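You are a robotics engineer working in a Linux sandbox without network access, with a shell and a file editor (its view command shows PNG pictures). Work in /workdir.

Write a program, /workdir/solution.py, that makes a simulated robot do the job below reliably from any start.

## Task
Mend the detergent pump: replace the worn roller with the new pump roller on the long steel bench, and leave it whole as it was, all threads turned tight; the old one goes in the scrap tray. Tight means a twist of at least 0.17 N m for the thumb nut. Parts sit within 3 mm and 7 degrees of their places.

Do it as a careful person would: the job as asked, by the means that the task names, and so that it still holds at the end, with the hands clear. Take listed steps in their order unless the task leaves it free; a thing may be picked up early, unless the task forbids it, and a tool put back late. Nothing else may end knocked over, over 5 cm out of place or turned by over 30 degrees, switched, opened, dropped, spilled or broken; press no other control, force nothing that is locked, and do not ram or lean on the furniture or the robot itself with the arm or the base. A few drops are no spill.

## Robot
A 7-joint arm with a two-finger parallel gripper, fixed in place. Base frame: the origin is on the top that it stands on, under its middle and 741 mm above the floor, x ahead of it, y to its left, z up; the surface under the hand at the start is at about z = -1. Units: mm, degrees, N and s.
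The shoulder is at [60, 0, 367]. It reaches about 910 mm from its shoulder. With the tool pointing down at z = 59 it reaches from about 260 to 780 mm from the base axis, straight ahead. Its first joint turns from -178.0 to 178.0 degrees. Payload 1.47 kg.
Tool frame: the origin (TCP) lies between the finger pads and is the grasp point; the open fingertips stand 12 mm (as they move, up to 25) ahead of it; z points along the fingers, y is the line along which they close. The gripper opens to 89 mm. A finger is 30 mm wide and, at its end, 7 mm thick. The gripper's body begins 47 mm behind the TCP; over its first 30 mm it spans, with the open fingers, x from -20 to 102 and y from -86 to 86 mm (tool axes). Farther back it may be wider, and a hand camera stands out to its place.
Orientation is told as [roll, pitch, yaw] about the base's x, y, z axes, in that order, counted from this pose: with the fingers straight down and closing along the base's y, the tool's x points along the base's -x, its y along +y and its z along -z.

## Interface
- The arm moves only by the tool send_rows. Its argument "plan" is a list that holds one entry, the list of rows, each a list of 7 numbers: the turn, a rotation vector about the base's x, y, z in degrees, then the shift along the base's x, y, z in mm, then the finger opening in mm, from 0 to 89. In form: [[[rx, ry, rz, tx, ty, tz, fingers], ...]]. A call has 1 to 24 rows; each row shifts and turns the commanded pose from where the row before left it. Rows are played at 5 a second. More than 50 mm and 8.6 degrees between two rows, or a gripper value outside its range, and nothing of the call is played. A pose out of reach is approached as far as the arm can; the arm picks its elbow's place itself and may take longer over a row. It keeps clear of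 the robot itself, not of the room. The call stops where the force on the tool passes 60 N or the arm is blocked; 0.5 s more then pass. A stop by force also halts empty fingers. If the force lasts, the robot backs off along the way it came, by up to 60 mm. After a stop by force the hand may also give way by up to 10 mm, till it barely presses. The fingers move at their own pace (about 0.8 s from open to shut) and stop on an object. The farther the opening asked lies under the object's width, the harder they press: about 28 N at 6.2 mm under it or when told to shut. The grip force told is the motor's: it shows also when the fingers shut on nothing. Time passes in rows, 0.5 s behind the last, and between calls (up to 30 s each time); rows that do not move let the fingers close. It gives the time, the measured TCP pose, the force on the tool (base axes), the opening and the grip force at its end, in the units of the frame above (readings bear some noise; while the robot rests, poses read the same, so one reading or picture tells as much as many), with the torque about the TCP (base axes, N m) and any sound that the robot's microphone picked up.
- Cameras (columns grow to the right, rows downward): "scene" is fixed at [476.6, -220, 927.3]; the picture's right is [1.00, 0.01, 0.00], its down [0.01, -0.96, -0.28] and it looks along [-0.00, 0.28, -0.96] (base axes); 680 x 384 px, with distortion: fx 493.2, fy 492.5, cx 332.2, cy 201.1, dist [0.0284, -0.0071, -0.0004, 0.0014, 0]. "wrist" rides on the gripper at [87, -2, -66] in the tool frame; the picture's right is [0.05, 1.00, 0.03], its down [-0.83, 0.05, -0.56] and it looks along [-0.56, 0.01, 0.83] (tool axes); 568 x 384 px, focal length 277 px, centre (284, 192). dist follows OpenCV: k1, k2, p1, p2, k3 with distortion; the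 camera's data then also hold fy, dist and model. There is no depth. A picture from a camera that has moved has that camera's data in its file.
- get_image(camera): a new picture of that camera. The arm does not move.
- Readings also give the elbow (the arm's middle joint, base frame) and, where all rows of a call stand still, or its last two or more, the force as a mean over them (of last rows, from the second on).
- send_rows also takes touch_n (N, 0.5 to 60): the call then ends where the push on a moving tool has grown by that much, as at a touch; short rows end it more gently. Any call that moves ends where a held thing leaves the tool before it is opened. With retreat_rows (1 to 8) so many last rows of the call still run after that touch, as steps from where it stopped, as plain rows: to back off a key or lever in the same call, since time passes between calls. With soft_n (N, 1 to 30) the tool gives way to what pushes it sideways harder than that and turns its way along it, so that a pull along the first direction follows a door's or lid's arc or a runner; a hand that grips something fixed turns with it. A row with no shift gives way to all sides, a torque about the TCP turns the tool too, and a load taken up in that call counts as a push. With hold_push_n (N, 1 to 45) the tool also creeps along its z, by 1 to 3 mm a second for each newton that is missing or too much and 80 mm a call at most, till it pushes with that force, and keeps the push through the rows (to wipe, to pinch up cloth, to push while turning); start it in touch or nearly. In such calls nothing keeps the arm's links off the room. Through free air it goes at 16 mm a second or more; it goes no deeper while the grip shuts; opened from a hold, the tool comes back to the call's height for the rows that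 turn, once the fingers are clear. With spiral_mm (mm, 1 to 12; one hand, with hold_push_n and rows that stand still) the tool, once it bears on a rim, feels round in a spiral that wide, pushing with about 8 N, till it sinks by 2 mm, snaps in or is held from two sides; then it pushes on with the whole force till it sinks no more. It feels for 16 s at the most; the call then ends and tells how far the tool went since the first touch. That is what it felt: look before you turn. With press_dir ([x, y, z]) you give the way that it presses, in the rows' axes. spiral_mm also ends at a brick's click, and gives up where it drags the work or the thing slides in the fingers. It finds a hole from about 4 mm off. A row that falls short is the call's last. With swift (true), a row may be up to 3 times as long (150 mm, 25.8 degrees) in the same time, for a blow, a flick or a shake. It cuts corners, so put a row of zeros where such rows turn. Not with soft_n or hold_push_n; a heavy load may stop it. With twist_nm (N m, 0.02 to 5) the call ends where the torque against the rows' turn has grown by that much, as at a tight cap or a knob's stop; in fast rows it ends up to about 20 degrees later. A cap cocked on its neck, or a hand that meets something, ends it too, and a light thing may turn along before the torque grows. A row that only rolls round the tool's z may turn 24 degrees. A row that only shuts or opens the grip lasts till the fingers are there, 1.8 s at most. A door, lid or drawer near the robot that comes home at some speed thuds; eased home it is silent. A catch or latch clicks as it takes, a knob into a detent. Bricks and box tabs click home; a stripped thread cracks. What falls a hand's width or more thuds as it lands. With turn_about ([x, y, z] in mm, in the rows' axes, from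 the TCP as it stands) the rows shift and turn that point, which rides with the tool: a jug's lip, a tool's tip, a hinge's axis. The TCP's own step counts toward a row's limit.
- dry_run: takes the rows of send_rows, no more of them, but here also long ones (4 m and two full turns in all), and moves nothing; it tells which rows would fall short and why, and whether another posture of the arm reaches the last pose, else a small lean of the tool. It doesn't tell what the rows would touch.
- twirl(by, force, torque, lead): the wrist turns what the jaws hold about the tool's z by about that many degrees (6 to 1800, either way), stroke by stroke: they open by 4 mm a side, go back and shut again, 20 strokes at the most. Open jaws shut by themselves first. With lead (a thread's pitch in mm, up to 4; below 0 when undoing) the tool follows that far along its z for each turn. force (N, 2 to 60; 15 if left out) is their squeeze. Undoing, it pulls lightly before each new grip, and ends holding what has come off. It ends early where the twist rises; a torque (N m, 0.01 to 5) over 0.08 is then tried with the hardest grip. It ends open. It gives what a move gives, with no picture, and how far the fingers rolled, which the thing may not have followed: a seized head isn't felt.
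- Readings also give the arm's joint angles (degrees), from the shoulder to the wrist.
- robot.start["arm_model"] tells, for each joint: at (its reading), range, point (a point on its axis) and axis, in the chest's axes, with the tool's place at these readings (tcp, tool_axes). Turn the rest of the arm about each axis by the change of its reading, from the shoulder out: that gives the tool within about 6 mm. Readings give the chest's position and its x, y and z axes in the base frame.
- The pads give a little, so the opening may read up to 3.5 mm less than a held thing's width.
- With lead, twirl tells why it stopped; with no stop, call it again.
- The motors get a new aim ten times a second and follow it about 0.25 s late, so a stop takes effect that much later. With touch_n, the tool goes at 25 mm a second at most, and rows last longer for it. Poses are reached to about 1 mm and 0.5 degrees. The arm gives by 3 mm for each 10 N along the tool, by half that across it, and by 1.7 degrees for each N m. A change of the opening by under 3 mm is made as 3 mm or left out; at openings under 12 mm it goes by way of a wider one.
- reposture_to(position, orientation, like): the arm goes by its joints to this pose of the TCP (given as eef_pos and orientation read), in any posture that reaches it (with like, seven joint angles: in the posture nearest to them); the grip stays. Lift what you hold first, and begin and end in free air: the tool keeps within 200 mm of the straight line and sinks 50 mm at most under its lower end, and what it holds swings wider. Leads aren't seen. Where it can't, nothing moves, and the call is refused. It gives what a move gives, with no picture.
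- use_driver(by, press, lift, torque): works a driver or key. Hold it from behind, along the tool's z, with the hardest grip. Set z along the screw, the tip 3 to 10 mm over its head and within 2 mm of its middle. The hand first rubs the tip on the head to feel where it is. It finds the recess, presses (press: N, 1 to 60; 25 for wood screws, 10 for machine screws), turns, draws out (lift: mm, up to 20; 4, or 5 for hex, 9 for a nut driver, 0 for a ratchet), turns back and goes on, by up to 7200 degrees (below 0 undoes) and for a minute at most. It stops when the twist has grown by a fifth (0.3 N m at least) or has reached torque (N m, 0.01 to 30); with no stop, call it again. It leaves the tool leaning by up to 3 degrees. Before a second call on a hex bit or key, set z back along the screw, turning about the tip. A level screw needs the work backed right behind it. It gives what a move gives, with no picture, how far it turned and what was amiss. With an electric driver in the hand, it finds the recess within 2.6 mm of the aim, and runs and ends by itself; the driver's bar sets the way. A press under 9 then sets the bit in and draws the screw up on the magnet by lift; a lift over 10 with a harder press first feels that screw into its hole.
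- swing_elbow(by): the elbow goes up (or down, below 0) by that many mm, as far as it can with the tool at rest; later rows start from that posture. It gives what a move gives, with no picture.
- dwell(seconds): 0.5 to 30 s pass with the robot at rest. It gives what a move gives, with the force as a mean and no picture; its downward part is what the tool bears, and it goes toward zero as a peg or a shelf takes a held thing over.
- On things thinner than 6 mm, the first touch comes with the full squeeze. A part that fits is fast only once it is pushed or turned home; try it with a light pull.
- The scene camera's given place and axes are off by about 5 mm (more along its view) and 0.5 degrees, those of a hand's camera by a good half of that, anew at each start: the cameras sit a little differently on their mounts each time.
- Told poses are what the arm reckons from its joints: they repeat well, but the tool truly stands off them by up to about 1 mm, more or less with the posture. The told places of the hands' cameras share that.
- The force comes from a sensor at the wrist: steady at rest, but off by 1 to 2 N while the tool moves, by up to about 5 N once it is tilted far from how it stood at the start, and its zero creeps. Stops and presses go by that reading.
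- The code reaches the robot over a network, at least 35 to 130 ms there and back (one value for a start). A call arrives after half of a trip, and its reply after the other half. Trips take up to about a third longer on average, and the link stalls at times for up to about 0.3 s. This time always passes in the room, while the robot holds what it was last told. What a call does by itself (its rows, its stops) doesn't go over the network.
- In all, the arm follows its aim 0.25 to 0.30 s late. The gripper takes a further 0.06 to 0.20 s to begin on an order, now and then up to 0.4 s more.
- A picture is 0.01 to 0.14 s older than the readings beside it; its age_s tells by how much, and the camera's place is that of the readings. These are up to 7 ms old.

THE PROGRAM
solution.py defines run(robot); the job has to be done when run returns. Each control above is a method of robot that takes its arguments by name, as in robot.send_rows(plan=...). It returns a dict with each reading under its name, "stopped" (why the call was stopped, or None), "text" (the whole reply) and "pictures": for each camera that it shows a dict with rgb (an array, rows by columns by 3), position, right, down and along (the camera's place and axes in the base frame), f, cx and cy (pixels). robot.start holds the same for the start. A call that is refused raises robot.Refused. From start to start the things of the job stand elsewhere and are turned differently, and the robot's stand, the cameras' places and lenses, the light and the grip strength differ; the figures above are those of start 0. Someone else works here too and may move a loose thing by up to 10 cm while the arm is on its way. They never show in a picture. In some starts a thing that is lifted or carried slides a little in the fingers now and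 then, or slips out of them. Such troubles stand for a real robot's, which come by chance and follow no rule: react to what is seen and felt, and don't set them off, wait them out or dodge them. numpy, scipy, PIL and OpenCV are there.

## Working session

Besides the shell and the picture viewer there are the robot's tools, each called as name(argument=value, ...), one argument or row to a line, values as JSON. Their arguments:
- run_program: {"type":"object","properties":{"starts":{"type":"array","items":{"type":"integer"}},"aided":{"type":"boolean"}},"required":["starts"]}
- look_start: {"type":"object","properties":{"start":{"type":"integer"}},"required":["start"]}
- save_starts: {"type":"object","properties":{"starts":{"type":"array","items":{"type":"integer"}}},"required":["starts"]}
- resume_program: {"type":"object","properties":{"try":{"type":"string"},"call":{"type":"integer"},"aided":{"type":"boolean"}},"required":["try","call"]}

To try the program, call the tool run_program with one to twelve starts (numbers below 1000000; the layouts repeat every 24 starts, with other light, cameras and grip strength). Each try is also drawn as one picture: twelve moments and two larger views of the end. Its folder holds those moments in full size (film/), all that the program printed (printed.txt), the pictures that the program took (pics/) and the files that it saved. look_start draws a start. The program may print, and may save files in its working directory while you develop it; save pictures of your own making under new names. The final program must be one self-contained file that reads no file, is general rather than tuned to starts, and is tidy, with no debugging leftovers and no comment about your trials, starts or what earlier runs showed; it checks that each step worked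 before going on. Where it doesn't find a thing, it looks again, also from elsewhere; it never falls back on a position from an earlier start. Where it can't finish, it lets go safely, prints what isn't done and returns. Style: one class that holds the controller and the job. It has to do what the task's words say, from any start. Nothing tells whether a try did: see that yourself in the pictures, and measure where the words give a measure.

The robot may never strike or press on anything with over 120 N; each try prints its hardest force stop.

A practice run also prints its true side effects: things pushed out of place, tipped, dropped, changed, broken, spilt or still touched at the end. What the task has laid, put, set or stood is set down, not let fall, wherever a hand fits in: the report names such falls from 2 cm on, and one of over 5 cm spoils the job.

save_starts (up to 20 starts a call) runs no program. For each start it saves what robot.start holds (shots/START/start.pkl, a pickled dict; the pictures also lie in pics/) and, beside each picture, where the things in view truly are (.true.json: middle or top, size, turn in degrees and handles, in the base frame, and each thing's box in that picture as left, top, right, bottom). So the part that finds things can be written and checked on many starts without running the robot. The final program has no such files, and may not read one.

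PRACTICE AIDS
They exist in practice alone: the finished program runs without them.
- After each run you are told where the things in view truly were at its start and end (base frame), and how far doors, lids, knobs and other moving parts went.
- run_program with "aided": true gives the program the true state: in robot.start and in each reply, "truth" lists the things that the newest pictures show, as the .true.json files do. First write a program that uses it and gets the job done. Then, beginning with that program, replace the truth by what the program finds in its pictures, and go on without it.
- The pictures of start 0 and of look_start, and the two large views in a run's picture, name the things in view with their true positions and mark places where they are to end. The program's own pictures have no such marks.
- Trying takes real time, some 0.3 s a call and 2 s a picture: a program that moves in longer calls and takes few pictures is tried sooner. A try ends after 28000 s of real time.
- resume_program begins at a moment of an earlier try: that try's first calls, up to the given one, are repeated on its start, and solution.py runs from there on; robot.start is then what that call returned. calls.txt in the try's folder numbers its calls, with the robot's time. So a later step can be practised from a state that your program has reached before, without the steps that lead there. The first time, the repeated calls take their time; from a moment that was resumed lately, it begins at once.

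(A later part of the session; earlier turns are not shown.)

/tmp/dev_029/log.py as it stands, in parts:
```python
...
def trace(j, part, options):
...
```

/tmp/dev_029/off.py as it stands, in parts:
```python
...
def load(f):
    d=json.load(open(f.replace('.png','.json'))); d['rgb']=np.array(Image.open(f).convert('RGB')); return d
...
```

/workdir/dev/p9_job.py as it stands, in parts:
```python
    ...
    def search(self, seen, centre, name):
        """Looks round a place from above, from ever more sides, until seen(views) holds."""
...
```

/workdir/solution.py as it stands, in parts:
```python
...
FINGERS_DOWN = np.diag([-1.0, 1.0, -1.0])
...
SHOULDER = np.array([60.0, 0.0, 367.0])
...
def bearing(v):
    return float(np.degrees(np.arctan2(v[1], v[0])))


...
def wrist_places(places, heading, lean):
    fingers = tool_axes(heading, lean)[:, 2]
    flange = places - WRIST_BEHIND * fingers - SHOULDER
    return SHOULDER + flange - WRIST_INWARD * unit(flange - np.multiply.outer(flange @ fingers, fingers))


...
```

```bash
cd /workdir && sed -n 330,600p dev/p9_job.py; cat dev/test_drop.py; cat dev/ed.py dev/mk.sh
```

```text
                self.relief[self.cells_near(top, 20)] = 30
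            raise RuntimeError(f"the {part.name} did not come to stand")
        self.let_go("bench")

    def look_at_tray(self):
        """Looks into the scrap tray, after finding it anew if it is not where it was."""
        for _ in range(4):
            if self.tray is None:
                self.search(lambda views: self.see_tray(views, self.origin), self.origin, "scrap tray")
            middle = self.tray[0]
            place, sideways = within_reach(middle + 200 * UP), (-110, -90, -70, 70, 90, 110)
            self.travel(place, self.best_pose(place, 0 * UP, azimuth(middle), leans=[0], turns=sideways)[2])
            view = self.look()
            if not self.see_tray([view], middle):
                self.tray = None
            elif apart(self.tray[0], middle) < 5:
                return view
        raise RuntimeError("the scrap tray could not be made out")

    def in_tray(self, part):
        view = self.look_at_tray()
        log('in tray', [spot - self.tray[0] for spot in colour_spots([view], part.colour, self.tray[0] + 15 * UP, 36, part.radius)])
        return bool(colour_spots([view], part.colour, self.tray[0] + 15 * UP, 36, part.radius))

    def offer(self, part):
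        """Lowers the held part over its seat, the way round it was, until it bears on something."""
        home, entry = self.on_pump(part.seat), part.entry * self.scale

        def ease(heading):
            strain = abs(wrap(heading - self.easy_heading(home))) > WRIST_RANGE
            return min(self.clearance(home + 70 * UP, heading, self.tilt, load=False)[0], 8) - 100 * strain

        turns = np.arange(0, 360, part.period) - self.twist if part.period else (0, -30, 30, -60, 60)
        if not self.check_grip(self.over_seat(part, max((self.yaw + turn for turn in turns), key=ease))):
            raise RuntimeError(f"the {part.name} could not be made out in the fingers")
        askew = wrap(bearing(self.axes[:, 1]) + 90 + self.twist - self.yaw, part.period) if part.period else 0.0
        self.go(heading=self.heading - askew, lean=self.tilt)
        self.approach(self.offset, self.on_pump(part.seat), (entry + 14, entry + 8, entry + 5))
        self.lower(entry + 10)

    def feel_top(self, part):
        """Touches a part on the pump with shut fingers; true if it is down on its seat."""
        self.play(self.rest(1, 0.0))
        top = self.on_pump(part.seat)
        self.go(top + (fingertip(0) + part.entry + 6) * UP, lean=0.0)
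        self.lower(part.entry + 12)
        height = self.position[2] - fingertip(0) - top[2]
        log('top', part.name, height)
        self.go(self.aim + 25 * UP, step=12.0)
        return -3.5 < height < 1.2

    # ------------------------------------------------------------ the thumb nuts

    def follow_nut(self, nut):
        """Shifts the pump's place so that the gripped nut lies midway between the fingers."""
        across = self.axes[:, 1] * [1, 1, 0]
        self.origin = self.origin + across * (across @ (self.position - self.on_pump(nut.seat)))

    def regrip(self, nut, heading):
        """Opens, swings back to that heading and grips the nut again, true to its stud."""
        def miss():
            return self.on_pump(nut.seat) + nut.proud * UP - self.position - self.axes @ self.grip_point(nut)

        if self.holds(nut):
            self.follow_nut(nut)
        self.jaws = self.gape(nut) - 2
        if self.play(self.rest() + self.roll(self.turn_to(self.aim, heading), (miss() + self.position - self.aim)[2])):
            raise RuntimeError("the hand could not swing back")
        if np.linalg.norm(miss()) > 0.8:
            self.go(self.aim + 0.8 * miss(), lean=0.0)
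        self.grip(nut)
        self.follow_nut(nut)

    def unscrew(self, nut):
        """Turns a nut until a light pull takes it off. The first stroke presses the pump down to hold it."""
        self.close_in(nut)
        low, high = self.free_arc(self.aim)
        for stroke in range(int(360 * (THREAD / PITCH + 5) / (high - low))):
            self.regrip(nut, low)
            rise = min(PITCH * (high - low) / 360, THREAD + 0.8 - nut.proud)
            rows = self.roll(high - low, rise) if stroke else (
                self.line(-PRESS * UP, 2.0) + self.roll(40, step=8.0) + self.roll(high - low - 40, PRESS + rise))
            if self.play(rows):
                raise RuntimeError("a thumb nut does not turn")
            nut.proud += rise
            if nut.proud > THREAD - 2.0 and not self.tug(7):
                log('off after', stroke + 1, nut.proud)
                nut.top = self.position + self.axes @ self.grip_point(nut)
                self.note_grip(nut)
                return
        raise RuntimeError("a thumb nut does not come off")

    def start_thread(self, nut):
        """Sets the held nut on its stud and turns it until its thread holds it against a light pull."""
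        if abs(self.tilt) > 3:
            self.park(nut)
            self.take(nut)
        self.offer(nut)
        for attempt in range(3):
            log('seat', nut.name, self.held_top() - self.on_pump(nut.seat))
            if attempt == 2:
                self.feel_in()
            self.play(self.roll(-40, -0.6, 20.0))
            if self.tug(4):
                self.follow_nut(nut)
                nut.proud = THREAD - 0.5
                self.let_go("pump")
                return
            self.play(self.roll(40))
            self.lower(16)
        raise RuntimeError("a thumb nut did not catch its thread")

    def tighten(self, nut, heading):
        """Turns a nut on slowly, pressing the pump down; true once it resists with the twist TIGHT."""
        self.regrip(nut, heading)
        self.play(self.line(-PRESS * UP, 2.0) + self.rest(2))
        twists = [0.0]
        while len(twists) < 16 and np.mean(twists[-2:]) < TIGHT:
            self.play(self.roll(-3.0, step=1.5))
            twists.append(self.reading["ft_torque"][2])
        log('tighten', np.array(twists), self.reading['wrist_force'])
        self.play(self.line(PRESS * UP, 4.0))
        return np.mean(twists[-2:]) >= TIGHT

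    def run_down(self, nut):
        """Turns a nut down its thread, slowly where its seat is near, and tightens it."""
        self.close_in(nut)
        low, high = self.free_arc(self.aim)
        for stroke in range(int(360 * (THREAD / PITCH + 5) / (high - low))):
            self.regrip(nut, high)
            feed = min(PITCH * (high - low) / 360, nut.proud)
            nut.proud -= feed
            press, step = (PRESS, 11.0) if nut.proud < 1.1 else (0.7, 23.5)
            self.play(self.line(-press * UP, 2.0))
            if self.play(self.roll(low - high, -feed, step), twist_nm=0.08):
                log('twist stop after', (stroke + 1) * (high - low) + self.turn_to(self.aim, low))
                if self.tighten(nut, (high + low) / 2 + 25):
                    self.play(self.rest(1, self.gape(nut)))
                    self.go(self.aim + 25 * UP, step=12.0)
                    return
        raise RuntimeError("a thumb nut does not get tight")

    # ------------------------------------------------------------ the job's steps

    def set_aside(self, part):
        self.locate(part)
        if part.where != "bench":
            if part.spot is None:
                self.share_bench()
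            (self.unscrew if part.where == "pump" and part.name == "thumb nut" else self.take)(part)
            self.park(part)

    def scrap(self, part):
        if part.where not in ("lost", "tray") or not self.in_tray(part):
            self.take(part)
            self.look_at_tray()
            tops = ground_grid(self.tray[0], 7, 7, self.tray[0][2] + part.height * self.scale).reshape(-1, 3)
            if self.set_down(*self.best_pose(tops, self.offset, azimuth(tops[0]), opening=self.gape(part))[1:]) > 12:
                raise RuntimeError(f"the {part.name} did not get down into the tray")
            self.let_go("lost")
            if not self.in_tray(part):
                raise RuntimeError(f"the {part.name} does not show in the tray")
        part.where = "tray"

    def refit(self, part):
        self.take(part)
        self.offer(part)
        home = self.on_pump(part.seat)
        if self.height_over(home) > 1.5:
            self.lower(part.entry + 10, touch=7.0)
        if self.height_over(home) > 1.5:
            self.feel_in()
            if self.height_over(home) > 2.5:
                raise RuntimeError(f"the {part.name} did not go into its place")
            self.origin = self.origin + (self.held_top() - home) * [1, 1, 0]
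        self.let_go("pump")
        if not self.on_seat(part) or (part.period and not self.feel_top(part)):
            raise RuntimeError(f"the {part.name} is not in its place")

    def fasten(self, nut):
        self.locate(nut)
        if nut.where != "pump":
            self.take(nut)
            self.start_thread(nut)
        self.run_down(nut)
        if not self.feel_top(nut):
            raise RuntimeError("a thumb nut is not down on the cover")
        nut.proud = 0.0

    def recover(self):
        """Gets the hand empty and clear after a mishap, and notes a part that has left it."""
        self.play(self.rest(2))
        part = self.held
        if part and not self.holds(part):
            self.note_release("lost")
        elif not part and not self.jaws and self.reading["opening"] > 5:
            self.lower(self.aim[2], step=4.6)
            self.play(self.rest(1, min(self.reading["opening"] + 10, 89)))
        if self.play(self.line(35 * UP, 2.5), touch_n=5.0) and self.held and self.holds(part):
            part.proud = min(self.held_top()[2] - self.on_pump(part.seat)[2], part.entry)
            self.let_go("pump")
        log_lost(self, part)
        if self.held:
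            self.park(part)

    def persist(self, step, *parts):
        """Does a step, starting it afresh after each mishap; tells the last one if it never works."""
        trouble = None
        for _ in range(TRIES):
            try:
                if trouble:
                    self.recover()
                step(*parts)
                return None
            except (RuntimeError, self.robot.Refused) as mishap:
                trouble = str(mishap)
                log('MISHAP', step.__name__, trouble[:110], self.position, self.reading['opening'])
        return trouble

    def withdraw(self):
        """Takes the hand up and away, after setting down whatever it still holds."""
        if self.held:
            self.lower(self.aim[2], step=4.6)
            self.let_go("lost")
        self.fly(self.aim, self.heading)

    def run(self):
        first, second = self.nuts
        steps = [("find the pump", self.survey),
                 ("take off the first thumb nut", self.set_aside, first),
                 ("take off the second thumb nut", self.set_aside, second),
                 ("take off the cover", self.set_aside, self.cover),
                 ("take off the retainer", self.set_aside, self.retainer),
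                 ("find the worn roller", self.find_worn_seat),
                 ("put the worn roller in the scrap tray", self.scrap, self.worn),
                 ("fit the new roller", self.refit, self.new),
                 ("refit the retainer", self.refit, self.retainer),
                 ("refit the cover", self.refit, self.cover),
                 ("fasten the second thumb nut", self.fasten, second),
                 ("fasten the first thumb nut", self.fasten, first)]
        for done, (_, *step) in enumerate(steps):
            trouble = self.persist(*step)
            if trouble:
                print(f"Stopped, as {trouble}. Not done: {', '.join(left[0] for left in steps[done:])}.")
                self.persist(self.recover)
                break
        trouble = self.persist(self.withdraw)
        if trouble:
            print(f"The hand is not clear, as {trouble}.")


def run(robot):
    PumpRepair(robot).run()


def where(j, part):
    t = things(j.robot.get_image(camera='scene')); trace(j, None, None)
    t = t + things(j.robot.get_image(camera='wrist')); trace(j, None, None)
    name = {'new roller': 'pump roller', 'cover': 'pump cover', 'retainer': 'roller retainer'}.get(part.name, part.name)
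    out = set()
    for x in t:
        if x['name'] == name and x.get('centre'):
            p = rz(-j.yaw) @ (x['centre'] - j.origin)
            if name == 'pump roller' and any(apart(p, pin_place(a, 0)) < 6 and (part.seat is None or apart(p, part.seat) > 8) for a in PIN_ANGLES): continue
            out.add((tuple(int(v) for v in p), x.get('tilt'), round(wrap(x['yaw'] - j.yaw))))
    return sorted(out)


def run(robot):
    j = PumpRepair(robot)
    rng = np.random.default_rng(int(abs(robot.start['eef_pos'][0] * 10)))
    j.survey()
    free = j.cover.spot[0][:2].copy()
    j.new.seat = pin_place(90, ROLLER_TOP)
    for part, count in ((j.nuts[0], 5), (j.new, 3)):
        if part.where == 'pump':
            j.set_aside(part)
        home = part.top.copy()
        if part is j.new:
            home = np.append(free, home[2]); j.cover.spot = None
        for k in range(count):
            j.take(part)
            j.fly(home, azimuth(home))
            try:
                j.travel(*j.best_pose(home + np.outer(rng.uniform(90, 200, 3), UP), 0 * UP, rng.uniform(-180, 180), leans=[rng.uniform(25, 45)], least=8)[1:])
            except RuntimeError as e:
                log('TEST travel', str(e))
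            j.note_release('lost')
            j.play(j.rest(8))
            j.go(lean=0.0)
            log('DROP', part.name, where(j, part))
            trouble = j.persist(j.locate, part)
            log('AFTER', trouble, part.where, where(j, part))
            if trouble:
                break
    j.withdraw()
def sub(name,old,new,count=1):
    import glob
    p=glob.glob(f'/workdir/dev/{name}_*.py')[0]; s=open(p).read()
    assert old in s,(name,old); assert count!=1 or s.count(old)==1,(name,old,s.count(old))
    open(p,'w').write(s.replace(old,new))
def redo(name,func,new):
    import glob,re
    p=glob.glob(f'/workdir/dev/{name}_*.py')[0]; s=open(p).read()
    m=re.search(r'^( *)def '+func+r'\(',s,re.M); ind=len(m.group(1)); rest=s[m.end():]
    e=re.search(r'\n+(?=^ {0,%d}\S)'%ind,rest,re.M); end=m.end()+(e.start() if e else len(rest.rstrip('\n')))
    open(p,'w').write(s[:m.start()]+new.strip('\n')+s[end:])
cd /workdir && cat dev/p?_*.py dev/log.py > solution.py && python3 -c "exec(open('solution.py').read())"
```

```bash
cd /workdir && ls runs | tail -12; cat dev/log.py; cat dev/tr.sh; grep -n "def reaches" -A22 dev/p*.py; grep -n "def wrist_places" -A10 dev/p*.py; grep -n "def within_reach" -A12 dev/p*.py; grep -n "MISHAP\|DROP\|AFTER\|turn up\|release" runs/032_start69/log.txt | head -60
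```

```text
031_start24016
031_start24017
031_start24018
031_start24019
031_start24020
031_start24021
031_start24022
032_start24012
032_start53
032_start66
032_start69
032_start81


def log(*a):
    f = lambda v: np.round(v, 2).tolist() if isinstance(v, (np.ndarray, float, np.floating)) else v
    for name in ('log.txt', 'trace.txt'):
        with open(name, 'a') as o:
            print(*[f(v) for v in a], f'@{CALLS[0]}', file=o)


CALLS = [0]


def trace(j, part, options):
    CALLS[0] += 1
    r = j.reading
    with open('trace.txt', 'a') as o:
        if part is None:
            print(CALLS[0], 'pic', r['eef_pos'], r['orientation'], r['opening'], file=o)
        else:
            print(CALLS[0], f"t{r['time']:.0f} n{len(part)}", np.round(part[:, 2:6].sum(0), 1).tolist(), round(part[-1, 6]), options or '', '>',
                  r['eef_pos'], 'e', np.round(j.position - j.aim - part[:, 3:6].sum(0), 1).tolist(), 'o', r['orientation'], 'F', r['wrist_force'], 'T', r['ft_torque'][2],
                  'g', r['opening'], 'j', [round(a) for a in r['joint angles']], (r['stopped'] or '')[:70], file=o)


def things(reply):
    t = reply.get('truth', [])
    return t['things'] if isinstance(t, dict) else t


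def log_truth(j, reply):
    if j.held:
        near = [x for x in things(reply) if j.held.name.split()[-1] in x['name'] and x.get('centre') and np.linalg.norm(j.position - x['centre']) < 70]
        for x in near[:1]:
            log('  true hold', x['name'], j.axes.T @ (x['centre'] - j.position), 'tilt', x.get('tilt'), 'lean', round(j.lean), 'turn', [round(wrap(v - j.heading)) for k, v in x.items() if 'turn' in k or 'yaw' in k])


def log_lost(j, part):
    t = things(j.robot.get_image(camera='scene'))
    trace(j, None, None)
    t = t + things(j.robot.get_image(camera='wrist'))
    trace(j, None, None)
    log('truth', sorted({(x['name'], tuple(x.get('centre') or ()), x.get('tilt')) for x in t if part and part.name.split()[-1] == x['name'].split()[-1]}))
# tr.sh run from to
awk -v a=$2 -v b=$3 '($1+0)>=a && ($1+0)<=b' /workdir/runs/$1/trace.txt | sed "s/, / /g; s/{'touch_n': /T/; s/{'twist_nm': /W/; s/}//; s/stopped in row/ST/; s/: the force on the tool changed.*/ touch/; s/\.0\b//g" | cut -c1-190
dev/p1_camera.py:57:def reaches(places, heading, lean, stretch=1.0):
dev/p1_camera.py-58-    span = np.linalg.norm(wrist_places(places, heading, lean) - SHOULDER, axis=-1)
dev/p1_camera.py-59-    return (span > WRIST_FOLDED) & (span <= WRIST_SPAN + stretch)
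dev/p1_camera.py-60-
dev/p1_camera.py-61-
dev/p1_camera.py-62-def make_view(picture, fix=None):
dev/p1_camera.py-63-    """A picture with its camera and the channels in which edges are sought."""
dev/p1_camera.py-64-    rgb = cv2.GaussianBlur(np.asarray(picture["rgb"], np.float32), (0, 0), 0.6)
dev/p1_camera.py-65-    axes = np.array([picture["right"], picture["down"], picture["along"]], float)
dev/p1_camera.py-66-    view = {
dev/p1_camera.py-67-        "rgb": rgb,
dev/p1_camera.py-68-        "channels": np.dstack([rgb.mean(2), rgb[..., 2] - rgb[..., 0]]),
dev/p1_camera.py-69-        "told": (np.array(picture["position"], float), axes),
dev/p1_camera.py-70-        "focal": np.array([picture["f"], picture.get("fy", picture["f"])], float),
dev/p1_camera.py-71-        "centre": np.array([picture["cx"], picture["cy"]], float) - 0.5,
dev/p1_camera.py-72-        "dist": picture.get("dist"),
dev/p1_camera.py-73-        "hidden": np.zeros(rgb.shape[:2], np.uint8),
dev/p1_camera.py-74-    }
dev/p1_camera.py-75-    return corrected(view, np.zeros(6) if fix is None else fix)
dev/p1_camera.py-76-
dev/p1_camera.py-77-
dev/p1_camera.py-78-def corrected(view, fix):
dev/p1_camera.py-79-    """The view with its camera shifted by fix[:3] and turned by fix[3:], in camera axes."""
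dev/p1_camera.py:51:def wrist_places(places, heading, lean):
dev/p1_camera.py-52-    fingers = tool_axes(heading, lean)[:, 2]
dev/p1_camera.py-53-    flange = places - WRIST_BEHIND * fingers - SHOULDER
dev/p1_camera.py-54-    return SHOULDER + flange - WRIST_INWARD * unit(flange - np.multiply.outer(flange @ fingers, fingers))
dev/p1_camera.py-55-
dev/p1_camera.py-56-
dev/p1_camera.py-57-def reaches(places, heading, lean, stretch=1.0):
dev/p1_camera.py-58-    span = np.linalg.norm(wrist_places(places, heading, lean) - SHOULDER, axis=-1)
dev/p1_camera.py-59-    return (span > WRIST_FOLDED) & (span <= WRIST_SPAN + stretch)
dev/p1_camera.py-60-
dev/p1_camera.py-61-
dev/p1_camera.py:43:def within_reach(place):
dev/p1_camera.py-44-    """The nearest place at that height where the arm can easily hold the tool upright."""
dev/p1_camera.py-45-    farthest = np.sqrt(WRIST_SPAN ** 2 - (place[2] + WRIST_BEHIND - SHOULDER[2]) ** 2) + WRIST_INWARD
dev/p1_camera.py-46-    radius = np.clip(apart(place, SHOULDER), NEAREST, farthest)
dev/p1_camera.py-47-    swing = np.clip(azimuth(place), -WIDEST_SWING, WIDEST_SWING)
dev/p1_camera.py-48-    return SHOULDER + rz(swing) @ [radius, 0, place[2] - SHOULDER[2]]
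dev/p1_camera.py-49-
dev/p1_camera.py-50-
dev/p1_camera.py-51-def wrist_places(places, heading, lean):
dev/p1_camera.py-52-    fingers = tool_axes(heading, lean)[:, 2]
dev/p1_camera.py-53-    flange = places - WRIST_BEHIND * fingers - SHOULDER
dev/p1_camera.py-54-    return SHOULDER + flange - WRIST_INWARD * unit(flange - np.multiply.outer(flange @ fingers, fingers))
dev/p1_camera.py-55-
36:DROP thumb nut [((-117, -233, 9), 180, 78), ((-59, 0, 101), 0, 1)] @137
40:turn up 58.0 -73.1 28 @144
42:release [385.74, 482.37, 17.96] -158.04 27.95 @154
46:AFTER None bench [] @172
50:turn up 180 4.15 -25.0 @176
52:release [297.74, 402.37, 17.96] -26.53 45.0 @184
56:turn up 58.0 -26.0 -8 @199
58:release [289.74, 434.37, 17.96] -119.25 -7.96 @207
62:turn up 58.0 -132.43 0 @221
64:release [297.74, 402.37, 17.96] -26.53 45.0 @230
69:turn up 90.0 -29.17 -8 @245
71:release [105.74, 346.37, 17.96] -139.53 -8.03 @253
75:turn up 90.0 39.36 -25.0 @268
77:release [297.74, 402.37, 17.96] -26.53 45.0 @276
86:DROP thumb nut [((-129, -59, 9), 180, -98), ((-59, 0, 101), 0, 1)] @313
89:AFTER None bench [((-129, -59, 9), 180, -98), ((-59, 0, 101), 0, 1)] @322
93:turn up 180 -80.86 -25.0 @326
95:release [297.74, 402.37, 17.96] -26.53 45.0 @334
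104:DROP thumb nut [((-131, 84, 12), 90, 4), ((-59, 0, 101), 0, 1)] @370
129:turn up 90.0 -134.36 0 @380
131:release [113.74, 338.37, 17.96] -138.04 0.0 @388
135:turn up 90.0 134.63 0 @402
137:release [305.74, 458.37, 17.96] 61.11 0.0 @410
142:turn up 90.0 -30.49 -25.0 @427
144:release [297.74, 402.37, 17.96] -26.53 45.0 @435
148:AFTER None bench [((-59, 0, 101), 0, 1), ((32, -145, 9), 0, -44)] @452
154:DROP thumb nut [((-131, -36, 12), 90, 173), ((-59, 0, 101), 0, 1)] @473
158:turn up 90.0 41.67 -16 @480
160:release [297.74, 402.37, 17.96] -26.53 45.0 @488
164:AFTER None bench [((-59, 0, 101), 0, 1), ((29, -140, 9), 0, 111)] @506
170:DROP thumb nut [((-171, -174, 9), 180, -134), ((-59, 0, 101), 0, 1)] @527
174:turn up 58.0 101.73 24 @534
176:release [161.74, 330.37, 17.96] 50.01 23.99 @544
179:AFTER None bench [] @563
184:DROP new roller [] @584
200:turn up 90 36.18 -16 @595
202:release [289.74, 386.37, 21.43] -41.37 45.0 @603
207:AFTER None bench [] @622
212:DROP new roller [((-78, -83, 9), 90, -147), ((0, 22, 56), 0, 1)] @643
217:turn up 90 6.68 28 @651
218:MISHAP locate the fingers did not close on the new roller [167.8, 353.1, 144.7] 29.9 @661
234:turn up 90 1.5 28 @674
235:MISHAP locate something is in the way [166.1, 358.2, 59.1] 29.9 @679
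250:turn up 90 5.87 28 @690
251:MISHAP locate something is in the way [166.1, 357.6, 58.0] 29.9 @695
256:turn up 90 1.77 28 @706
257:MISHAP locate the fingers did not close on the new roller [166.0, 353.1, 149.4] 29.9 @716
258:AFTER the fingers did not close on the new roller lost [((-78, -83, 9), 90, -147), ((0, 22, 56), 0, 1)] @718
```

```bash
cd /workdir && python3 - <<'E'
import pickle,glob
s=pickle.load(open(sorted(glob.glob('shots/*/start.pkl'))[0],'rb'))
import pprint; pprint.pprint(s['arm_model'])
E
head -c 600 runs/032_start69/trace.txt; wc -l runs/032_start69/trace.txt
```

```text
{'at': [-47.01, -12.49, 11.81, 125.19, 2.77, 67.11, 143.47],
 'axis': [[0.0, 0.0, 1.0],
          [0.7315, 0.6819, 0.0],
          [-0.1475, 0.1583, 0.9763],
          [0.5797, 0.8136, -0.0443],
          [0.7399, -0.5484, -0.3895],
          [0.5956, 0.8033, 0.0003],
          [-0.0003, 0.0006, -1.0]],
 'point': [[60.0, 0.0, 0.0],
           [60.0, 0.0, 0.0],
           [16.8, 46.4, 286.1],
           [58.8, 17.0, 297.2],
           [338.7, -185.8, 235.1],
           [338.7, -185.8, 235.1],
           [399.7, -231.0, 138.1]],
 'range': [[-175.0, 175.0],
           [-116.0, 118.0],
           [-175.0, 175.0],
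           [-3.0, 181.0],
           [-175.0, 175.0],
           [-95.0, 178.0],
           [-175.0, 175.0]],
 'slides': [False, False, False, False, False, False, False],
 'tcp': [399.7, -230.9, -11.7],
 'tool_axes': [[-1.0, 0.0004, 0.0003],
               [0.0004, 1.0, 0.0006],
               [-0.0003, 0.0006, -1.0]]}
1 pic [224.5, 391.2, 345.2] [0.0, 0.1, -0.1] 88.9
2 t5 n13 [-102.4, -59.5, 83.8, -10.2] 89  > [165.2, 475.2, 334.8] e [0.2, 0.2, -0.2] o [0.0, -0.2, -102.7] F [0.3, 0.0, -0.2] T 0.0 g 88.9 j [62, 3, 16, 112, -1, 65, 1] 
3 t6 n1 [0.0, 0.0, 0.0, 0.0] 89  > [165.1, 475.4, 335.2] e [0.1, 0.4, 0.2] o [0.0, -0.2, -102.5] F [0.3, -0.1, 0.1] T 0.0 g 88.9 j [62, 3, 16, 112, -1, 65, 1] 
4 pic [165.1, 475.4, 335.2] [0.0, -0.2, -102.5] 88.9
pump 0.93 [163.57, 474.46] 45.9 @4
pump 0.8 [163.58, 474.44] 225.89 @4
5 t8 n4 [-26.2, 41.4, -42.1, 65.0] 89  > [206.0, 433.1, 400.0] e [-0.4, 0.2, 0.0] o [-0.2, 0.0, 980 runs/032_start69/trace.txt
```

```bash
cd /workdir && sh dev/tr.sh 032_start69 648 662; sed -n 212,218p runs/032_start69/log.txt; python3 - <<'E'
import glob,re,numpy as np
rows=[]
for f in glob.glob('runs/02[5-9]_*/trace.txt')+glob.glob('runs/03*_*/trace.txt'):
    for l in open(f):
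        if 'touch_n' in l and ' e [' in l:
            e=np.array(eval(re.search(r' e (\[.*?\])',l).group(1)))
            stop=l.rsplit(']',1)[1].strip()
            if not stop: rows.append((np.linalg.norm(e),f,l[:120]))
rows.sort(reverse=True)
print(len(rows))
for r in rows[:25]: print(round(r[0],1),r[1][5:-10],r[2])
E
```

```text
648 pic [250.1 356.4 335.3] [-0.1 -0.2 -118.1] 29.9
649 t1095 n9 [70 14.1 26.4 0] 30  > [264.5 383.6 335.2] e [0 0.7 0.2] o [-0.2 -0.2 -48] F [0.5 0.2 -0.8] T 0.02 g 29.9 j [58 -7 4 123 0 64 -70] 
650 t1096 n1 [0 0 0 0] 30  > [264.4 383.4 335] e [-0.1 0.5 0] o [-0.2 -0.2 -48.2] F [0.6 0.3 -0.8] T 0.02 g 29.9 j [58 -7 4 123 0 64 -70] 
651 pic [264.4 383.4 335] [-0.2 -0.2 -48.2] 29.9
652 t1100 n8 [-51.7 -98.1 -24.4 0] 30  > [166 358.9 335.2] e [-0.4 0.4 0.2] o [0.1 28 -99.9] F [0.5 -0.5 -0.8] T 0.04 g 29.9 j [59 -39 14 159 23 33 -24] 
653 t1105 n18 [0 0 0 -89.9] 30 T8 > [166.1 358.3 245] e [-0.3 -0.2 -0.1] o [0.1 27.9 -99.8] F [0.6 -0.2 -1.3] T 0.04 g 29.9 j [66 -25 12 167 31 11 -30] 
654 t1109 n18 [0 0 0 -90] 30 T8 > [165.8 358.4 155.1] e [-0.6 -0.1 0] o [0.1 27.9 -99.7] F [0.7 0 -1.1] T 0.05 g 29.9 j [164 -10 -86 168 26 -18 -32] 
655 t1110 n17 [0 0 0 -84.9] 30 T8 > [167 357.4 146.9] e [0.6 -1.1 76.7] o [-0.4 27.6 -100] F [0.6 0.1 -1.4] T 0.04 g 29.9 j [176 -11 -99 168 24 -19 -31] 
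656 t1111 n19 [0 -0.5 1.3 -94.7] 30 T6 > [167 357.4 146.9] e [1.1 -2.4 171.4] o [-0.4 27.6 -100] F [0.5 0.2 -1.4] T 0.03 g 29.9 j [176 -11 -99 168 24 -19 -31] 
657 t1112 n23 [0 -0.5 1.3 -110.7] 30 T6 > [167 356.4 145.7] e [1.6 -4.7 280.9] o [-0.4 27.6 -100] F [0.3 0 -0.8] T 0.02 g 29.9 j [176 -12 -100 168 24 -20 -32] 
658 t1115 n12 [0 0 0 -14] 30 T3 > [168 353.4 142.9] e [2.6 -7.7 292.1] o [-0.9 27.4 -99.7] F [0.4 0.1 -1.2] T 0.03 g 29.9 j [176 -14 -99 168 28 -20 -37] 
659 t1116 n1 [0 0 0 1.5] 30  > [167.7 353.2 144] e [2.3 -7.9 291.7] o [-0.8 27.4 -99.6] F [0.3 -0.2 -1.2] T 0.02 g 29.9 j [174 -13 -98 168 28 -20 -36] 
660 t1117 n1 [0 0 0 0] 0  > [167.9 353.1 143.9] e [2.5 -8 291.6] o [-0.8 27.4 -99.7] F [0.4 -0.3 -1.3] T 0.03 g 0 j [174 -13 -98 168 28 -20 -36] 
661 t1118 n1 [0 0 0 0] 30  > [167.8 353.1 144.7] e [2.4 -8 292.4] o [-0.8 27.4 -99.7] F [0.5 -0.1 -1.1] T 0.04 g 29.9 j [173 -13 -96 168 28 -19 -36] 
662 t1119 n2 [0 0 0 0] 30  > [167.9 353.1 144.8] e [2.5 -8 292.5] o [-0.8 27.4 -99.6] F [0.5 -0.1 -1.2] T 0.03 g 29.9 j [173 -13 -96 168 28 -19 -36] 
DROP new roller [((-78, -83, 9), 90, -147), ((0, 22, 56), 0, 1)] @643
REPOSTURE 61.4 [53.0, -8.8, 8.9, 125.0, 1.1, 63.3, 21.3] @645
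see new roller [168.48, 358.92, -1.37] [0.34, 0.84] @651
seen new roller toppled [166.64, 360.04, 8.15] -9.82 @651
pose room 1.49 [-78.92, -82.86, 10.0] 34.12 28 @651
turn up 90 6.68 28 @651
MISHAP locate the fingers did not close on the new roller [167.8, 353.1, 144.7] 29.9 @661
3064
307.5 032_start69 713 t1224 n12 [0.0, 0.0, 0.0, -14.0] 30 {'touch_n': 3.0} > [165.2, 353.1, 148.4] e [-1.9, -7.7, 307.4] o [-0.9, 27.5, -1
296.0 032_start69 712 t1221 n24 [0.0, 0.5, 1.7, -115.7] 30 {'touch_n': 6.0} > [165.7, 356.7, 151.0] e [-1.4, -4.1, 296.0] o [-0.3, 27.9, -
292.2 032_start69 658 t1115 n12 [0.0, 0.0, 0.0, -14.0] 30 {'touch_n': 3.0} > [168.0, 353.4, 142.9] e [2.6, -7.7, 292.1] o [-0.9, 27.4, -99
291.8 032_start69 663 t1123 n14 [0.0, 0.0, 0.0, 35.0] 30 {'touch_n': 5.0} > [167.8, 352.6, 179.0] e [2.4, -8.5, 291.7] o [-0.8, 27.4, -99.
280.9 032_start69 657 t1112 n23 [0.0, -0.5, 1.3, -110.7] 30 {'touch_n': 6.0} > [167.0, 356.4, 145.7] e [1.6, -4.7, 280.9] o [-0.4, 27.6, -
181.2 032_start69 711 t1220 n20 [0.0, 0.4, 0.6, -99.5] 30 {'touch_n': 6.0} > [165.7, 356.8, 151.9] e [-0.9, -2.3, 181.2] o [-0.2, 28.0, -1
171.4 032_start69 656 t1111 n19 [0.0, -0.5, 1.3, -94.7] 30 {'touch_n': 6.0} > [167.0, 357.4, 146.9] e [1.1, -2.4, 171.4] o [-0.4, 27.6, -1
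81.5 032_start69 710 t1219 n17 [0.0, 0.0, 0.0, -85.0] 30 {'touch_n': 8.0} > [165.9, 357.9, 151.7] e [-0.3, -0.6, 81.5] o [-0.3, 28.0, -10
76.7 032_start69 655 t1110 n17 [0.0, 0.0, 0.0, -84.9] 30 {'touch_n': 8.0} > [167.0, 357.4, 146.9] e [0.6, -1.1, 76.7] o [-0.4, 27.6, -100
3.4 032_start81 335 t886 n4 [0.0, 0.8, -0.1, -16.8] 31 {'touch_n': 6.0} > [62.9, 715.4, 54.1] e [-1.6, 1.3, 2.7] o [0.1, 19.8, -33.6] F 
2.2 026_start42 193 t315 n7 [0.0, 0.0, 0.0, -32.0] 0 {'touch_n': 3.0} > [482.7, -525.2, 37.0] e [1.1, -0.9, 1.7] o [0.2, -0.1, 114.4] F 
1.8 026_start42 207 t333 n3 [0.0, 0.5, 0.0, -11.9] 31 {'touch_n': 6.0} > [519.7, -379.6, 79.9] e [-0.2, -0.4, -1.7] o [0.2, -0.1, 114.1]
1.7 027_start59 250 t383 n6 [0.0, -0.5, -0.1, -27.2] 0 {'touch_n': 6.0} > [285.7, 404.2, 116.8] e [0.9, 0.7, -1.3] o [0.1, 0.0, -132.5] 
1.7 025_start4 723 t1462 n12 [0.0, 0.0, 0.0, -14.0] 29 {'touch_n': 3.0} > [220.2, 537.6, 17.8] e [0.1, 0.8, 1.5] o [0.0, 0.0, 139.7] F 
1.7 027_start59 239 t371 n3 [0.0, -0.4, 0.2, -11.9] 30 {'touch_n': 6.0} > [351.5, 316.0, 32.8] e [0.7, 0.2, -1.5] o [0.2, -0.1, -162.4] 
1.5 026_start49 260 t435 n6 [0.0, 0.5, -0.7, -27.8] 0 {'touch_n': 6.0} > [452.5, 381.7, 118.1] e [-0.8, 0.5, -1.2] o [-0.2, -0.2, -150.7
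1.5 026_start49 249 t422 n3 [0.0, 0.1, -0.2, -12.6] 30 {'touch_n': 6.0} > [639.3, 341.9, 35.6] e [-0.4, 0.8, -1.2] o [-0.2, -0.2, 159.3]
1.5 027_start53 406 t587 n1 [0.0, 0.1, 0.3, -2.7] 0 {'touch_n': 6.0} > [298.8, -509.6, 133.5] e [-0.2, -1.4, 0.4] o [0.0, -0.1, 106.9] F
1.4 027_start53 497 t736 n1 [0.0, -0.1, 0.4, -2.7] 0 {'touch_n': 6.0} > [334.1, -625.3, 133.5] e [-0.3, 0.0, 1.4] o [0.0, 0.1, 106.2] F 
1.4 028_start68 340 t497 n2 [0.0, -0.3, -0.1, -5.4] 35 {'touch_n': 6.0} > [200.8, 220.2, 122.8] e [1.1, 0.4, 0.8] o [0.2, 0.1, -165.1] F
1.4 027_start57 230 t376 n7 [0.0, 0.0, 0.0, -32.0] 0 {'touch_n': 3.0} > [232.4, 762.7, 45.6] e [0.1, 0.1, -1.4] o [0.2, 24.2, -112.4] F 
1.4 026_start49 262 t437 n1 [0.0, -0.6, 0.5, -3.3] 0 {'touch_n': 6.0} > [452.5, 382.2, 109.6] e [-0.8, 0.3, -1.1] o [-0.2, -0.2, -150.7]
1.4 026_start49 263 t441 n17 [0.0, 0.0, 0.0, -19.9] 0 {'touch_n': 3.0} > [452.9, 382.1, 89.5] e [-0.4, 0.2, -1.3] o [-0.2, -0.2, -150.7]
1.4 026_start49 323 t515 n2 [0.0, -0.1, -0.2, -6.1] 0 {'touch_n': 6.0} > [463.5, 362.6, 133.7] e [-0.9, 0.5, -0.9] o [-0.3, -0.2, -150.5
1.3 026_start49 312 t501 n1 [0.0, -0.5, 0.1, -4.8] 29 {'touch_n': 6.0} > [535.0, 236.0, 73.9] e [-0.8, 1.0, -0.4] o [-0.3, -0.2, -141.0]
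```

```bash
cd /workdir && python3 - <<'E'
exec(open('solution.py').read())
for z,j in ((335,159),(245,167),(155,168),(147,168),(60,0),(15,0)):
    w=wrist_places(np.array([166.,358,z]),-99.8,28)-SHOULDER
    print(z,j,w.round(),np.linalg.norm(w).round(),np.linalg.norm(w[:2]).round())
import glob,re
rows=[]
for f in glob.glob('runs/02[5-9]_*/trace.txt')+glob.glob('runs/03*_*/trace.txt'):
    for l in open(f):
        m=re.search(r'> (\[.*?\]) e .* o (\[.*?\]) .* j (\[.*?\])',l)
        if m:
            p,o,j=(np.array(eval(g)) for g in m.groups())
            ax=Rot.from_euler('xyz',o,degrees=True).as_matrix()@FINGERS_DOWN
            h=bearing(ax[:,1])+90; ln=np.degrees(np.arcsin(ax[2,0]))
            w=wrist_places(p,h,ln)-SHOULDER
            rows.append((np.linalg.norm(w[:2]),np.linalg.norm(w),ln,j[3],j[2],f[5:-10]))
rows.sort()
seen={}
for r in rows:
    if seen.get(r[5],0)<2 and r[0]<215:
        seen[r[5]]=seen.get(r[5],0)+1; print(np.round(r[:5]),r[5])
E
```

```text
335 159 [105. 408. 221.] 476.0 422.0
245 167 [106. 408. 132.] 442.0 422.0
155 168 [107. 408.  42.] 424.0 422.0
147 168 [107. 408.  34.] 423.0 422.0
60 0 [107. 408. -53.] 425.0 422.0
15 0 [108. 408. -98.] 433.0 422.0
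[138. 173.  41. 173.   0.] 032_start69
[139. 139.  32. 178. -87.] 026_start4
[139. 139.  33. 178. -87.] 026_start4
[139. 181.  41. 170. -35.] 032_start69
[162. 204.  36. 167.  -4.] 025_start4
[162. 178.  36. 170. -45.] 025_start4
[173. 186.   0. 168.  -5.] 026_start48
[173. 176.   0. 172.  33.] 026_start48
[183. 183.   0. 171.  22.] 027_start44
[183. 183.  -0. 172.   6.] 027_start44
[183. 212.  45. 159.  69.] 025_start21
[183. 212.  45. 159.  69.] 025_start21
[184. 185.   0. 171.  20.] 028_start68
[184. 185.   0. 171.  20.] 028_start68
[186. 187.   0. 170.  24.] 026_start44
[186. 187.   0. 170.  24.] 026_start44
[194. 289.  -0. 150.  19.] 025_start36
[194. 289.  -0. 150.  19.] 025_start36
[197. 197.   8. 168.   0.] 027_start61
[197. 219.   8. 161.  31.] 027_start61
[206. 208.   4. 166.  39.] 026_start45
[206. 226.   4. 158. -17.] 026_start45
[207. 225.   4. 161. -13.] 028_start69
[207. 221.   4. 164.  10.] 028_start69
[207. 209.   0. 166.   0.] 030_start76
[208. 224.   0. 164.  -1.] 030_start76
```

```bash
cd /workdir && python3 - <<'E'
exec(open('solution.py').read())
for z,j in ((335,159),(245,167),(155,168),(147,168),(60,0),(15,0)):
    w=wrist_places(np.array([166.,358,z]),80.2,28)-SHOULDER
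    print(z,j,w.round(),np.linalg.norm(w).round(),np.linalg.norm(w[:2]).round())
E
sh dev/tr.sh 032_start69 675 681
```

```text
335 159 [ 65. 180. 151.] 244.0 191.0
245 167 [ 63. 181.  61.] 201.0 191.0
155 168 [ 61. 181. -29.] 193.0 191.0
147 168 [ 61. 181. -37.] 195.0 191.0
60 0 [  58.  182. -124.] 228.0 191.0
15 0 [  56.  183. -168.] 255.0 192.0
675 t1143 n10 [-68.4 -0.7 -1.2 0] 30  > [166 359.1 334.4] e [0.1 0.3 -0.6] o [0 28 -105.2] F [0.3 0 -1.3] T 0.02 g 29.9 j [51 -41 23 159 29 34 -22] 
676 t1147 n18 [0 0 0 -89.9] 30 T8 > [165.6 359 245] e [-0.3 0.2 -0.1] o [0 28 -105] F [0.5 -0.1 -1.2] T 0.04 g 29.9 j [57 -26 24 166 36 12 -27] 
677 t1151 n18 [0 0 0 -90] 30 T8 > [166.3 358.3 154.9] e [0.4 -0.5 -0.2] o [0.2 28 -105.1] F [0.5 -0.2 -1.3] T 0.03 g 29.9 j [140 0 -68 170 -5 -18 2] 
678 t1155 n17 [0 0 0 -84.9] 30 T8 > [166 359.8 70] e [0.1 1 -0.2] o [0 28 -105.1] F [0.8 -0.2 -1] T 0.06 g 29.9 j [110 37 -43 161 -31 -45 34] 
679 t1157 n4 [0 -0.1 -1 -17.8] 30 T6 > [166.1 358.2 59.1] e [0.3 0.4 6.7] o [0 28.1 -105.1] F [1.1 -1 0.7] T 0.02 g 29.9 j [109 40 -41 160 -30 -47 34] ST 4 touch
680 t1158 n2 [0 0 0 0] 30  > [165.6 358.2 58.8] e [-0.2 0 -0.3] o [0 28 -105] F [0.3 -0.5 -0.3] T 0.04 g 29.9 j [109 40 -41 160 -30 -47 34] 
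681 t1162 n14 [0 0 0 35] 30 T5 > [165.7 358.8 93.7] e [-0.1 0.6 -0.4] o [0 28 -105] F [0.8 0.2 -1.3] T 0.05 g 29.9 j [112 28 -46 164 -33 -39 32] 
```

```bash
cd /workdir && for s in 66 24012 53; do echo == $s; grep -v "^pose room\|^grip\|^  true\|^seat\|^follow\|^pump" runs/032_start$s/log.txt | grep -B7 -A3 "MISHAP" | cut -c1-150 | head -48; done; sed -n 95,170p dev/p3_models.py
```

```text
== 66
seen thumb nut toppled [361.97, -468.45, 5.79] 26.17 @159
turn up 90.0 -96.64 0 @159
release [281.9, -493.17, 13.22] -110.85 -0.01 @167
REPOSTURE -40.4 [-59.6, 13.3, -7.0, 99.3, 1.8, 67.4, 109.6] @176
see thumb nut [280.7, -494.37, -6.9] [0.54, 0.88, 0.63, 0.53] @182
seen thumb nut toppled [282.15, -493.13, 5.79] 2.21 @182
turn up 90.0 67.96 -25.0 @182
MISHAP locate the fingers did not close on the thumb nut [282.9, -493.1, 22.0] 36.0 @190
truth [] @194
see thumb nut [358.85, -547.63, -6.9] [0.44, 0.86, 0.66, 0.59] @201
seen thumb nut toppled [361.19, -546.5, 5.79] 12.03 @201
MISHAP locate the hand cannot get to a place [282.2, -492.9, 334.8] 36.0 @201
truth [] @205
see thumb nut [493.24, -266.85, -6.9] [0.0, 0.0, 0.0, 0.0] @211
see thumb nut [640.84, -266.85, -6.9] [0.0, 0.0, 0.0, 0.0] @211
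--
see thumb nut [347.69, -742.45, -6.9] [0.0, 0.0, 0.0, 0.0] @211
see thumb nut [226.74, -424.7, -6.9] [0.21, 0.35, 0.4, 0.23] @211
see thumb nut [359.99, -547.7, -6.9] [0.0, 0.0, 0.0, 0.0] @211
see thumb nut [230.84, -375.5, -6.9] [0.22, 0.36, 0.31, 0.24] @211
see thumb nut [499.39, -430.85, 90.19] [0.0, 0.0, 0.0, 0.0] @211
see thumb nut [359.99, -547.7, -6.9] [0.48, 0.86, 0.71, 0.39] @214
seen thumb nut toppled [360.9, -546.34, 5.79] 13.41 @214
MISHAP locate the hand cannot get to a place [361.0, -546.3, 335.0] 36.0 @214
truth [] @218
see thumb nut [492.95, -266.69, -6.9] [0.0, 0.0, 0.0, 0.0] @224
see thumb nut [640.55, -266.69, -6.9] [0.0, 0.0, 0.0, 0.0] @224
--
see thumb nut [226.45, -424.54, -6.9] [0.14, 0.36, 0.34, 0.22] @224
see thumb nut [80.9, -826.34, -6.9] [0.0, 0.0, 0.0, 0.0] @224
see thumb nut [359.7, -547.54, -6.9] [0.0, 0.0, 0.0, 0.02] @224
see thumb nut [230.55, -375.34, -6.9] [0.1, 0.32, 0.33, 0.2] @224
see thumb nut [499.1, -430.69, 90.19] [0.0, 0.0, 0.0, 0.0] @224
see thumb nut [359.7, -547.54, -6.9] [0.54, 0.86, 0.71, 0.35] @227
seen thumb nut toppled [361.01, -546.4, 5.79] 10.65 @227
MISHAP locate the hand cannot get to a place [360.5, -545.9, 335.0] 36.0 @227
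AFTER the hand cannot get to a place lost [((-61, 0, 106), 0, -132), ((84, -192, 11), 90, -13)] @229
over new roller 0.93 [0.36, -0.15, -0.0] 0.0 @233
DROP new roller [((371, -1601, -731), 90, 95)] @250
--
see new roller [553.56, -482.51, -6.9] [0.3, 0.53] @273
see new roller [244.76, -330.51, -6.9] [0.16, 0.31] @273
see new roller [156.76, -365.71, -6.9] [0.28, 0.39] @273
see new roller [135.96, -442.51, -6.9] [0.19, 0.36] @273
see new roller [518.36, -420.11, 90.19] [0.2, 0.37] @273
see new roller [494.36, -437.71, 90.19] [0.26, 0.46] @273
see new roller [492.76, -346.51, 90.19] [0.21, 0.27] @273
MISHAP locate the new roller was not found [360.2, -379.3, 334.2] 30.9 @273
== 24012
seen new roller bench [547.35, 180.25, 15.79] 32.39 @630
AFTER None bench [((4, -138, 10), 180, 107)] @632
over new roller 0.9 [0.09, -0.18, -0.0] -0.0 @636
DROP new roller [((-73, -222, 8), 90, 15), ((0, 24, 57), 0, 0)] @653
REPOSTURE 57.9 [2.1, -5.6, 8.2, 121.6, 1.1, 64.0, 74.3] @655
see new roller [492.65, 80.81, -7.81] [0.34, 0.83] @661
seen new roller toppled [492.09, 81.08, 2.04] -64.63 @661
MISHAP locate the hand cannot get to a place [496.4, 76.6, 334.6] 30.4 @661
truth [] @665
see new roller [492.09, 82.68, -7.81] [0.39, 0.81] @671
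seen new roller toppled [492.07, 81.1, 2.04] -60.63 @671
MISHAP locate the hand cannot get to a place [491.9, 81.4, 334.7] 30.4 @671
truth [] @675
see new roller [492.07, 81.1, -7.81] [0.34, 0.84] @681
seen new roller toppled [491.98, 81.02, 2.04] -61.39 @681
MISHAP locate the hand cannot get to a place [492.1, 81.9, 334.4] 30.4 @681
truth [] @685
see new roller [491.98, 82.62, -7.81] [0.39, 0.85] @691
seen new roller toppled [492.06, 81.01, 2.04] -59.3 @691
== 53
off after 10 6.6 @106
over thumb nut 0.93 [0.5, 0.03, -0.0] 0.0 @120
REPOSTURE -44.3 [-72.8, 11.1, -3.5, 101.8, 1.1, 67.4, 56.6] @130
DROP thumb nut [((-61, 0, 107), 0, -55), ((-55, -135, 12), 90, -128)] @138
see thumb nut [171.83, -552.5, -8.32] [0.34, 0.86, 0.6, 0.37] @145
seen thumb nut toppled [171.89, -551.01, 4.41] 69.95 @145
turn up 90.0 -31.52 0 @145
MISHAP locate there is no room to stand the thumb nut up [171.7, -550.8, 62.1] 24.8 @153
truth [] @159
see thumb nut [172.74, -554.26, -8.32] [0.34, 0.89, 0.61, 0.45] @166
seen thumb nut toppled [171.76, -550.96, 4.41] 69.94 @166
turn up 90.0 -31.53 0 @166
MISHAP locate there is no room to stand the thumb nut up [171.2, -550.1, 62.7] 24.8 @174
truth [] @180
see thumb nut [170.56, -554.21, -8.32] [0.38, 0.89, 0.59, 0.44] @187
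seen thumb nut toppled [171.47, -550.62, 4.41] 69.21 @187
turn up 90.0 -32.23 0 @187
MISHAP locate there is no room to stand the thumb nut up [171.1, -550.0, 62.0] 24.8 @195
truth [] @201
see thumb nut [170.27, -553.87, -8.32] [0.36, 0.89, 0.58, 0.43] @208
seen thumb nut toppled [170.65, -550.55, 4.41] 69.73 @208
turn up 90.0 -31.63 0 @208
MISHAP locate there is no room to stand the thumb nut up [170.3, -550.0, 62.5] 24.8 @216
AFTER there is no room to stand the thumb nut up lost [((-61, 0, 107), 0, -55), ((-56, -137, 57), 90, -127)] @218
over new roller 0.75 [0.34, 0.22, -0.0] -0.0 @223
DROP new roller [((76, -277, 9), 90, -174)] @240
--
see new roller [-28.72, -529.34, -8.32] [0.15, 0.35] @247
see new roller [-15.92, -454.14, -8.32] [0.11, 0.15] @247
see new roller [337.68, -490.94, 36.17] [0.0, 0.0] @247
see new roller [284.88, -503.74, 36.17] [0.08, 0.17] @247
see new roller [310.48, -529.34, 89.04] [0.0, 0.0] @247
seen new roller toppled [73.42, -721.31, 1.61] 20.39 @247
turn up 90 -70.68 32 @247
MISHAP locate there is no room to stand the new roller up [75.0, -719.9, 66.8] 19.6 @255
truth [] @261
REPOSTURE -56.7 [-67.7, 35.5, -16.6, 74.0, -23.8, 66.9, 87.1] @263
see new roller [73.42, -722.91, -8.32] [0.33, 0.91] @269
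seen new roller toppled [73.75, -723.19, 1.61] 18.28 @269
MISHAP locate the hand cannot get to a place [72.3, -665.9, 334.5] 29.6 @269
truth [] @273
see new roller [73.75, -723.19, -8.32] [0.41, 0.89] @279
seen new roller toppled [73.9, -723.15, 1.61] 21.34 @279
turn up 90 -69.76 32 @279
MISHAP locate there is no room to stand the new roller up [74.6, -721.4, 65.4] 20.0 @287
truth [] @293
see new roller [73.9, -723.15, -8.32] [0.42, 0.86] @300
seen new roller toppled [73.46, -723.06, 1.61] 23.34 @300
        rows.append(edge_rows(places, along, outward, BLUE, -1, (eye - places) @ outward < 0.25 * eye[2]))
    return np.vstack(rows)


def fingertip(opening):
    """How far the fingertips stand ahead of the TCP."""
    return float(np.interp(opening, (0, 18, 30, 45, 65, 89), (24.3, 24.9, 24.6, 23.2, 19.5, 12.0)))


def pinch_point(lean):
    """The spot of the pads that comes lowest at that lean, in the tool frame."""
    return np.array([-0.28 * lean, 0.0, 18.0])


def finger_blocks(opening):
    """The corners of the fingers and their knuckles, in the tool frame."""
    tip, inner = fingertip(opening), opening / 2
    blocks = (((15.5, inner, inner + 8, tip + 1), (15.5, inner, inner + 15, tip - 45)),
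              ((16, inner + 8, inner + 26, tip - 38), (20, 14, inner + 45, -70)))
    return np.array([[(sx * x, side * y, z) for x, *ys, z in block for y in ys for sx in (-1, 1)]
                     for block in blocks for side in (-1, 1)])


def hand_discs(opening):
    """The hand's underside as level discs: x, y, z in the tool frame, and radius."""
    half, tip = opening / 2, fingertip(opening)
    finger = np.array([(-8, half + 3, tip, 8), (8, half + 3, tip, 8), (0, half + 2, 0, 16),
                       (0, half + 18, -15, 18), (0, half + 26, -45, 22)])
    body = [(0, 0, -47, 28), (0, 0, -75, 45), (0, 0, -130, 52), (-38, 0, -88, 22),
            (45, 0, -50, 22), (85, 0, -47, 24), (108, 0, -60, 24)]
    return np.vstack([finger, finger * [1, -1, 1, 1], body])


def make_fall(outline, height, tip, period, need=60.0):
    """A way in which a part lies when it is tipped over by that angle, its outline's origin that high.

    Turned back by need, it settles nearer to upright.
    """
    return SimpleNamespace(outline=outline, height=height, tip=tip, period=period, need=need, yaw=0.0)


def make_part(name, outline, colour, radius, height, seat, entry, depth=13.0, period=0, discs=(), falls=()):
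    """A loose part. It is gripped that deep, and meets its pins at the height entry over its seat.

    where is "pump" (proud of its seat by that much), "hand", "bench", "tray", "toppled" or "lost".
    """
    return SimpleNamespace(
        name=name, outline=outline, colour=colour, radius=radius, height=height, seat=seat, entry=entry,
        depth=depth, period=period, discs=np.array([(0, 0, radius), *discs], float), falls=falls,
        where="pump", proud=0.0, top=None, yaw=0.0, fall=None, spot=None, tried=[])


def make_nut(x):
    half = NUT_HEAD / 2
    drums = (NUT_RADIUS, -half, half), (NUT_COLLAR, half - NUT_HEIGHT, -half)
    falls = [make_fall(lying_outline(drums, -1, tip), height, tip, 360, 40.0) for tip, height in NUT_RESTS]
    falls.append(make_fall(upturned_nut_outline, NUT_HEIGHT, 180, 0))
    return make_part("thumb nut", nut_outline, "black", NUT_RADIUS, NUT_HEIGHT, np.array([x, 0, NUT_TOP]),
                     STUD_TOP + NUT_HEIGHT - NUT_TOP, falls=falls)


def make_roller(name, colour):
    lying = lying_outline([(ROLLER_RADIUS, -ROLLER_HEIGHT / 2, ROLLER_HEIGHT / 2)], 0, 90)
    return make_part(name, roller_outline, colour, ROLLER_RADIUS, ROLLER_HEIGHT, None,
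                     PIN_TOP + ROLLER_HEIGHT - ROLLER_TOP, falls=[make_fall(lying, ROLLER_RADIUS, 90, 180)])


def make_cover():
    return make_part("cover", cover_outline, "black", KNOB_RADIUS, COVER_HEIGHT, KNOB_TOP * UP, STUD_TOP - POST_TOP,
                     period=180, discs=[(0, 0, COVER_RADIUS), (STUD_X, 0, EAR_RADIUS), (-STUD_X, 0, EAR_RADIUS)])


def make_retainer():
    eyes = [(*pin_place(angle, 0)[:2], EYE_RADIUS) for angle in PIN_ANGLES]
    return make_part("retainer", retainer_outline, "orange", HUB_RADIUS, RETAINER_HEIGHT, HUB_TOP * UP,
                     PIN_TOP - ROLLER_TOP, depth=10.0, period=120, discs=eyes)
```

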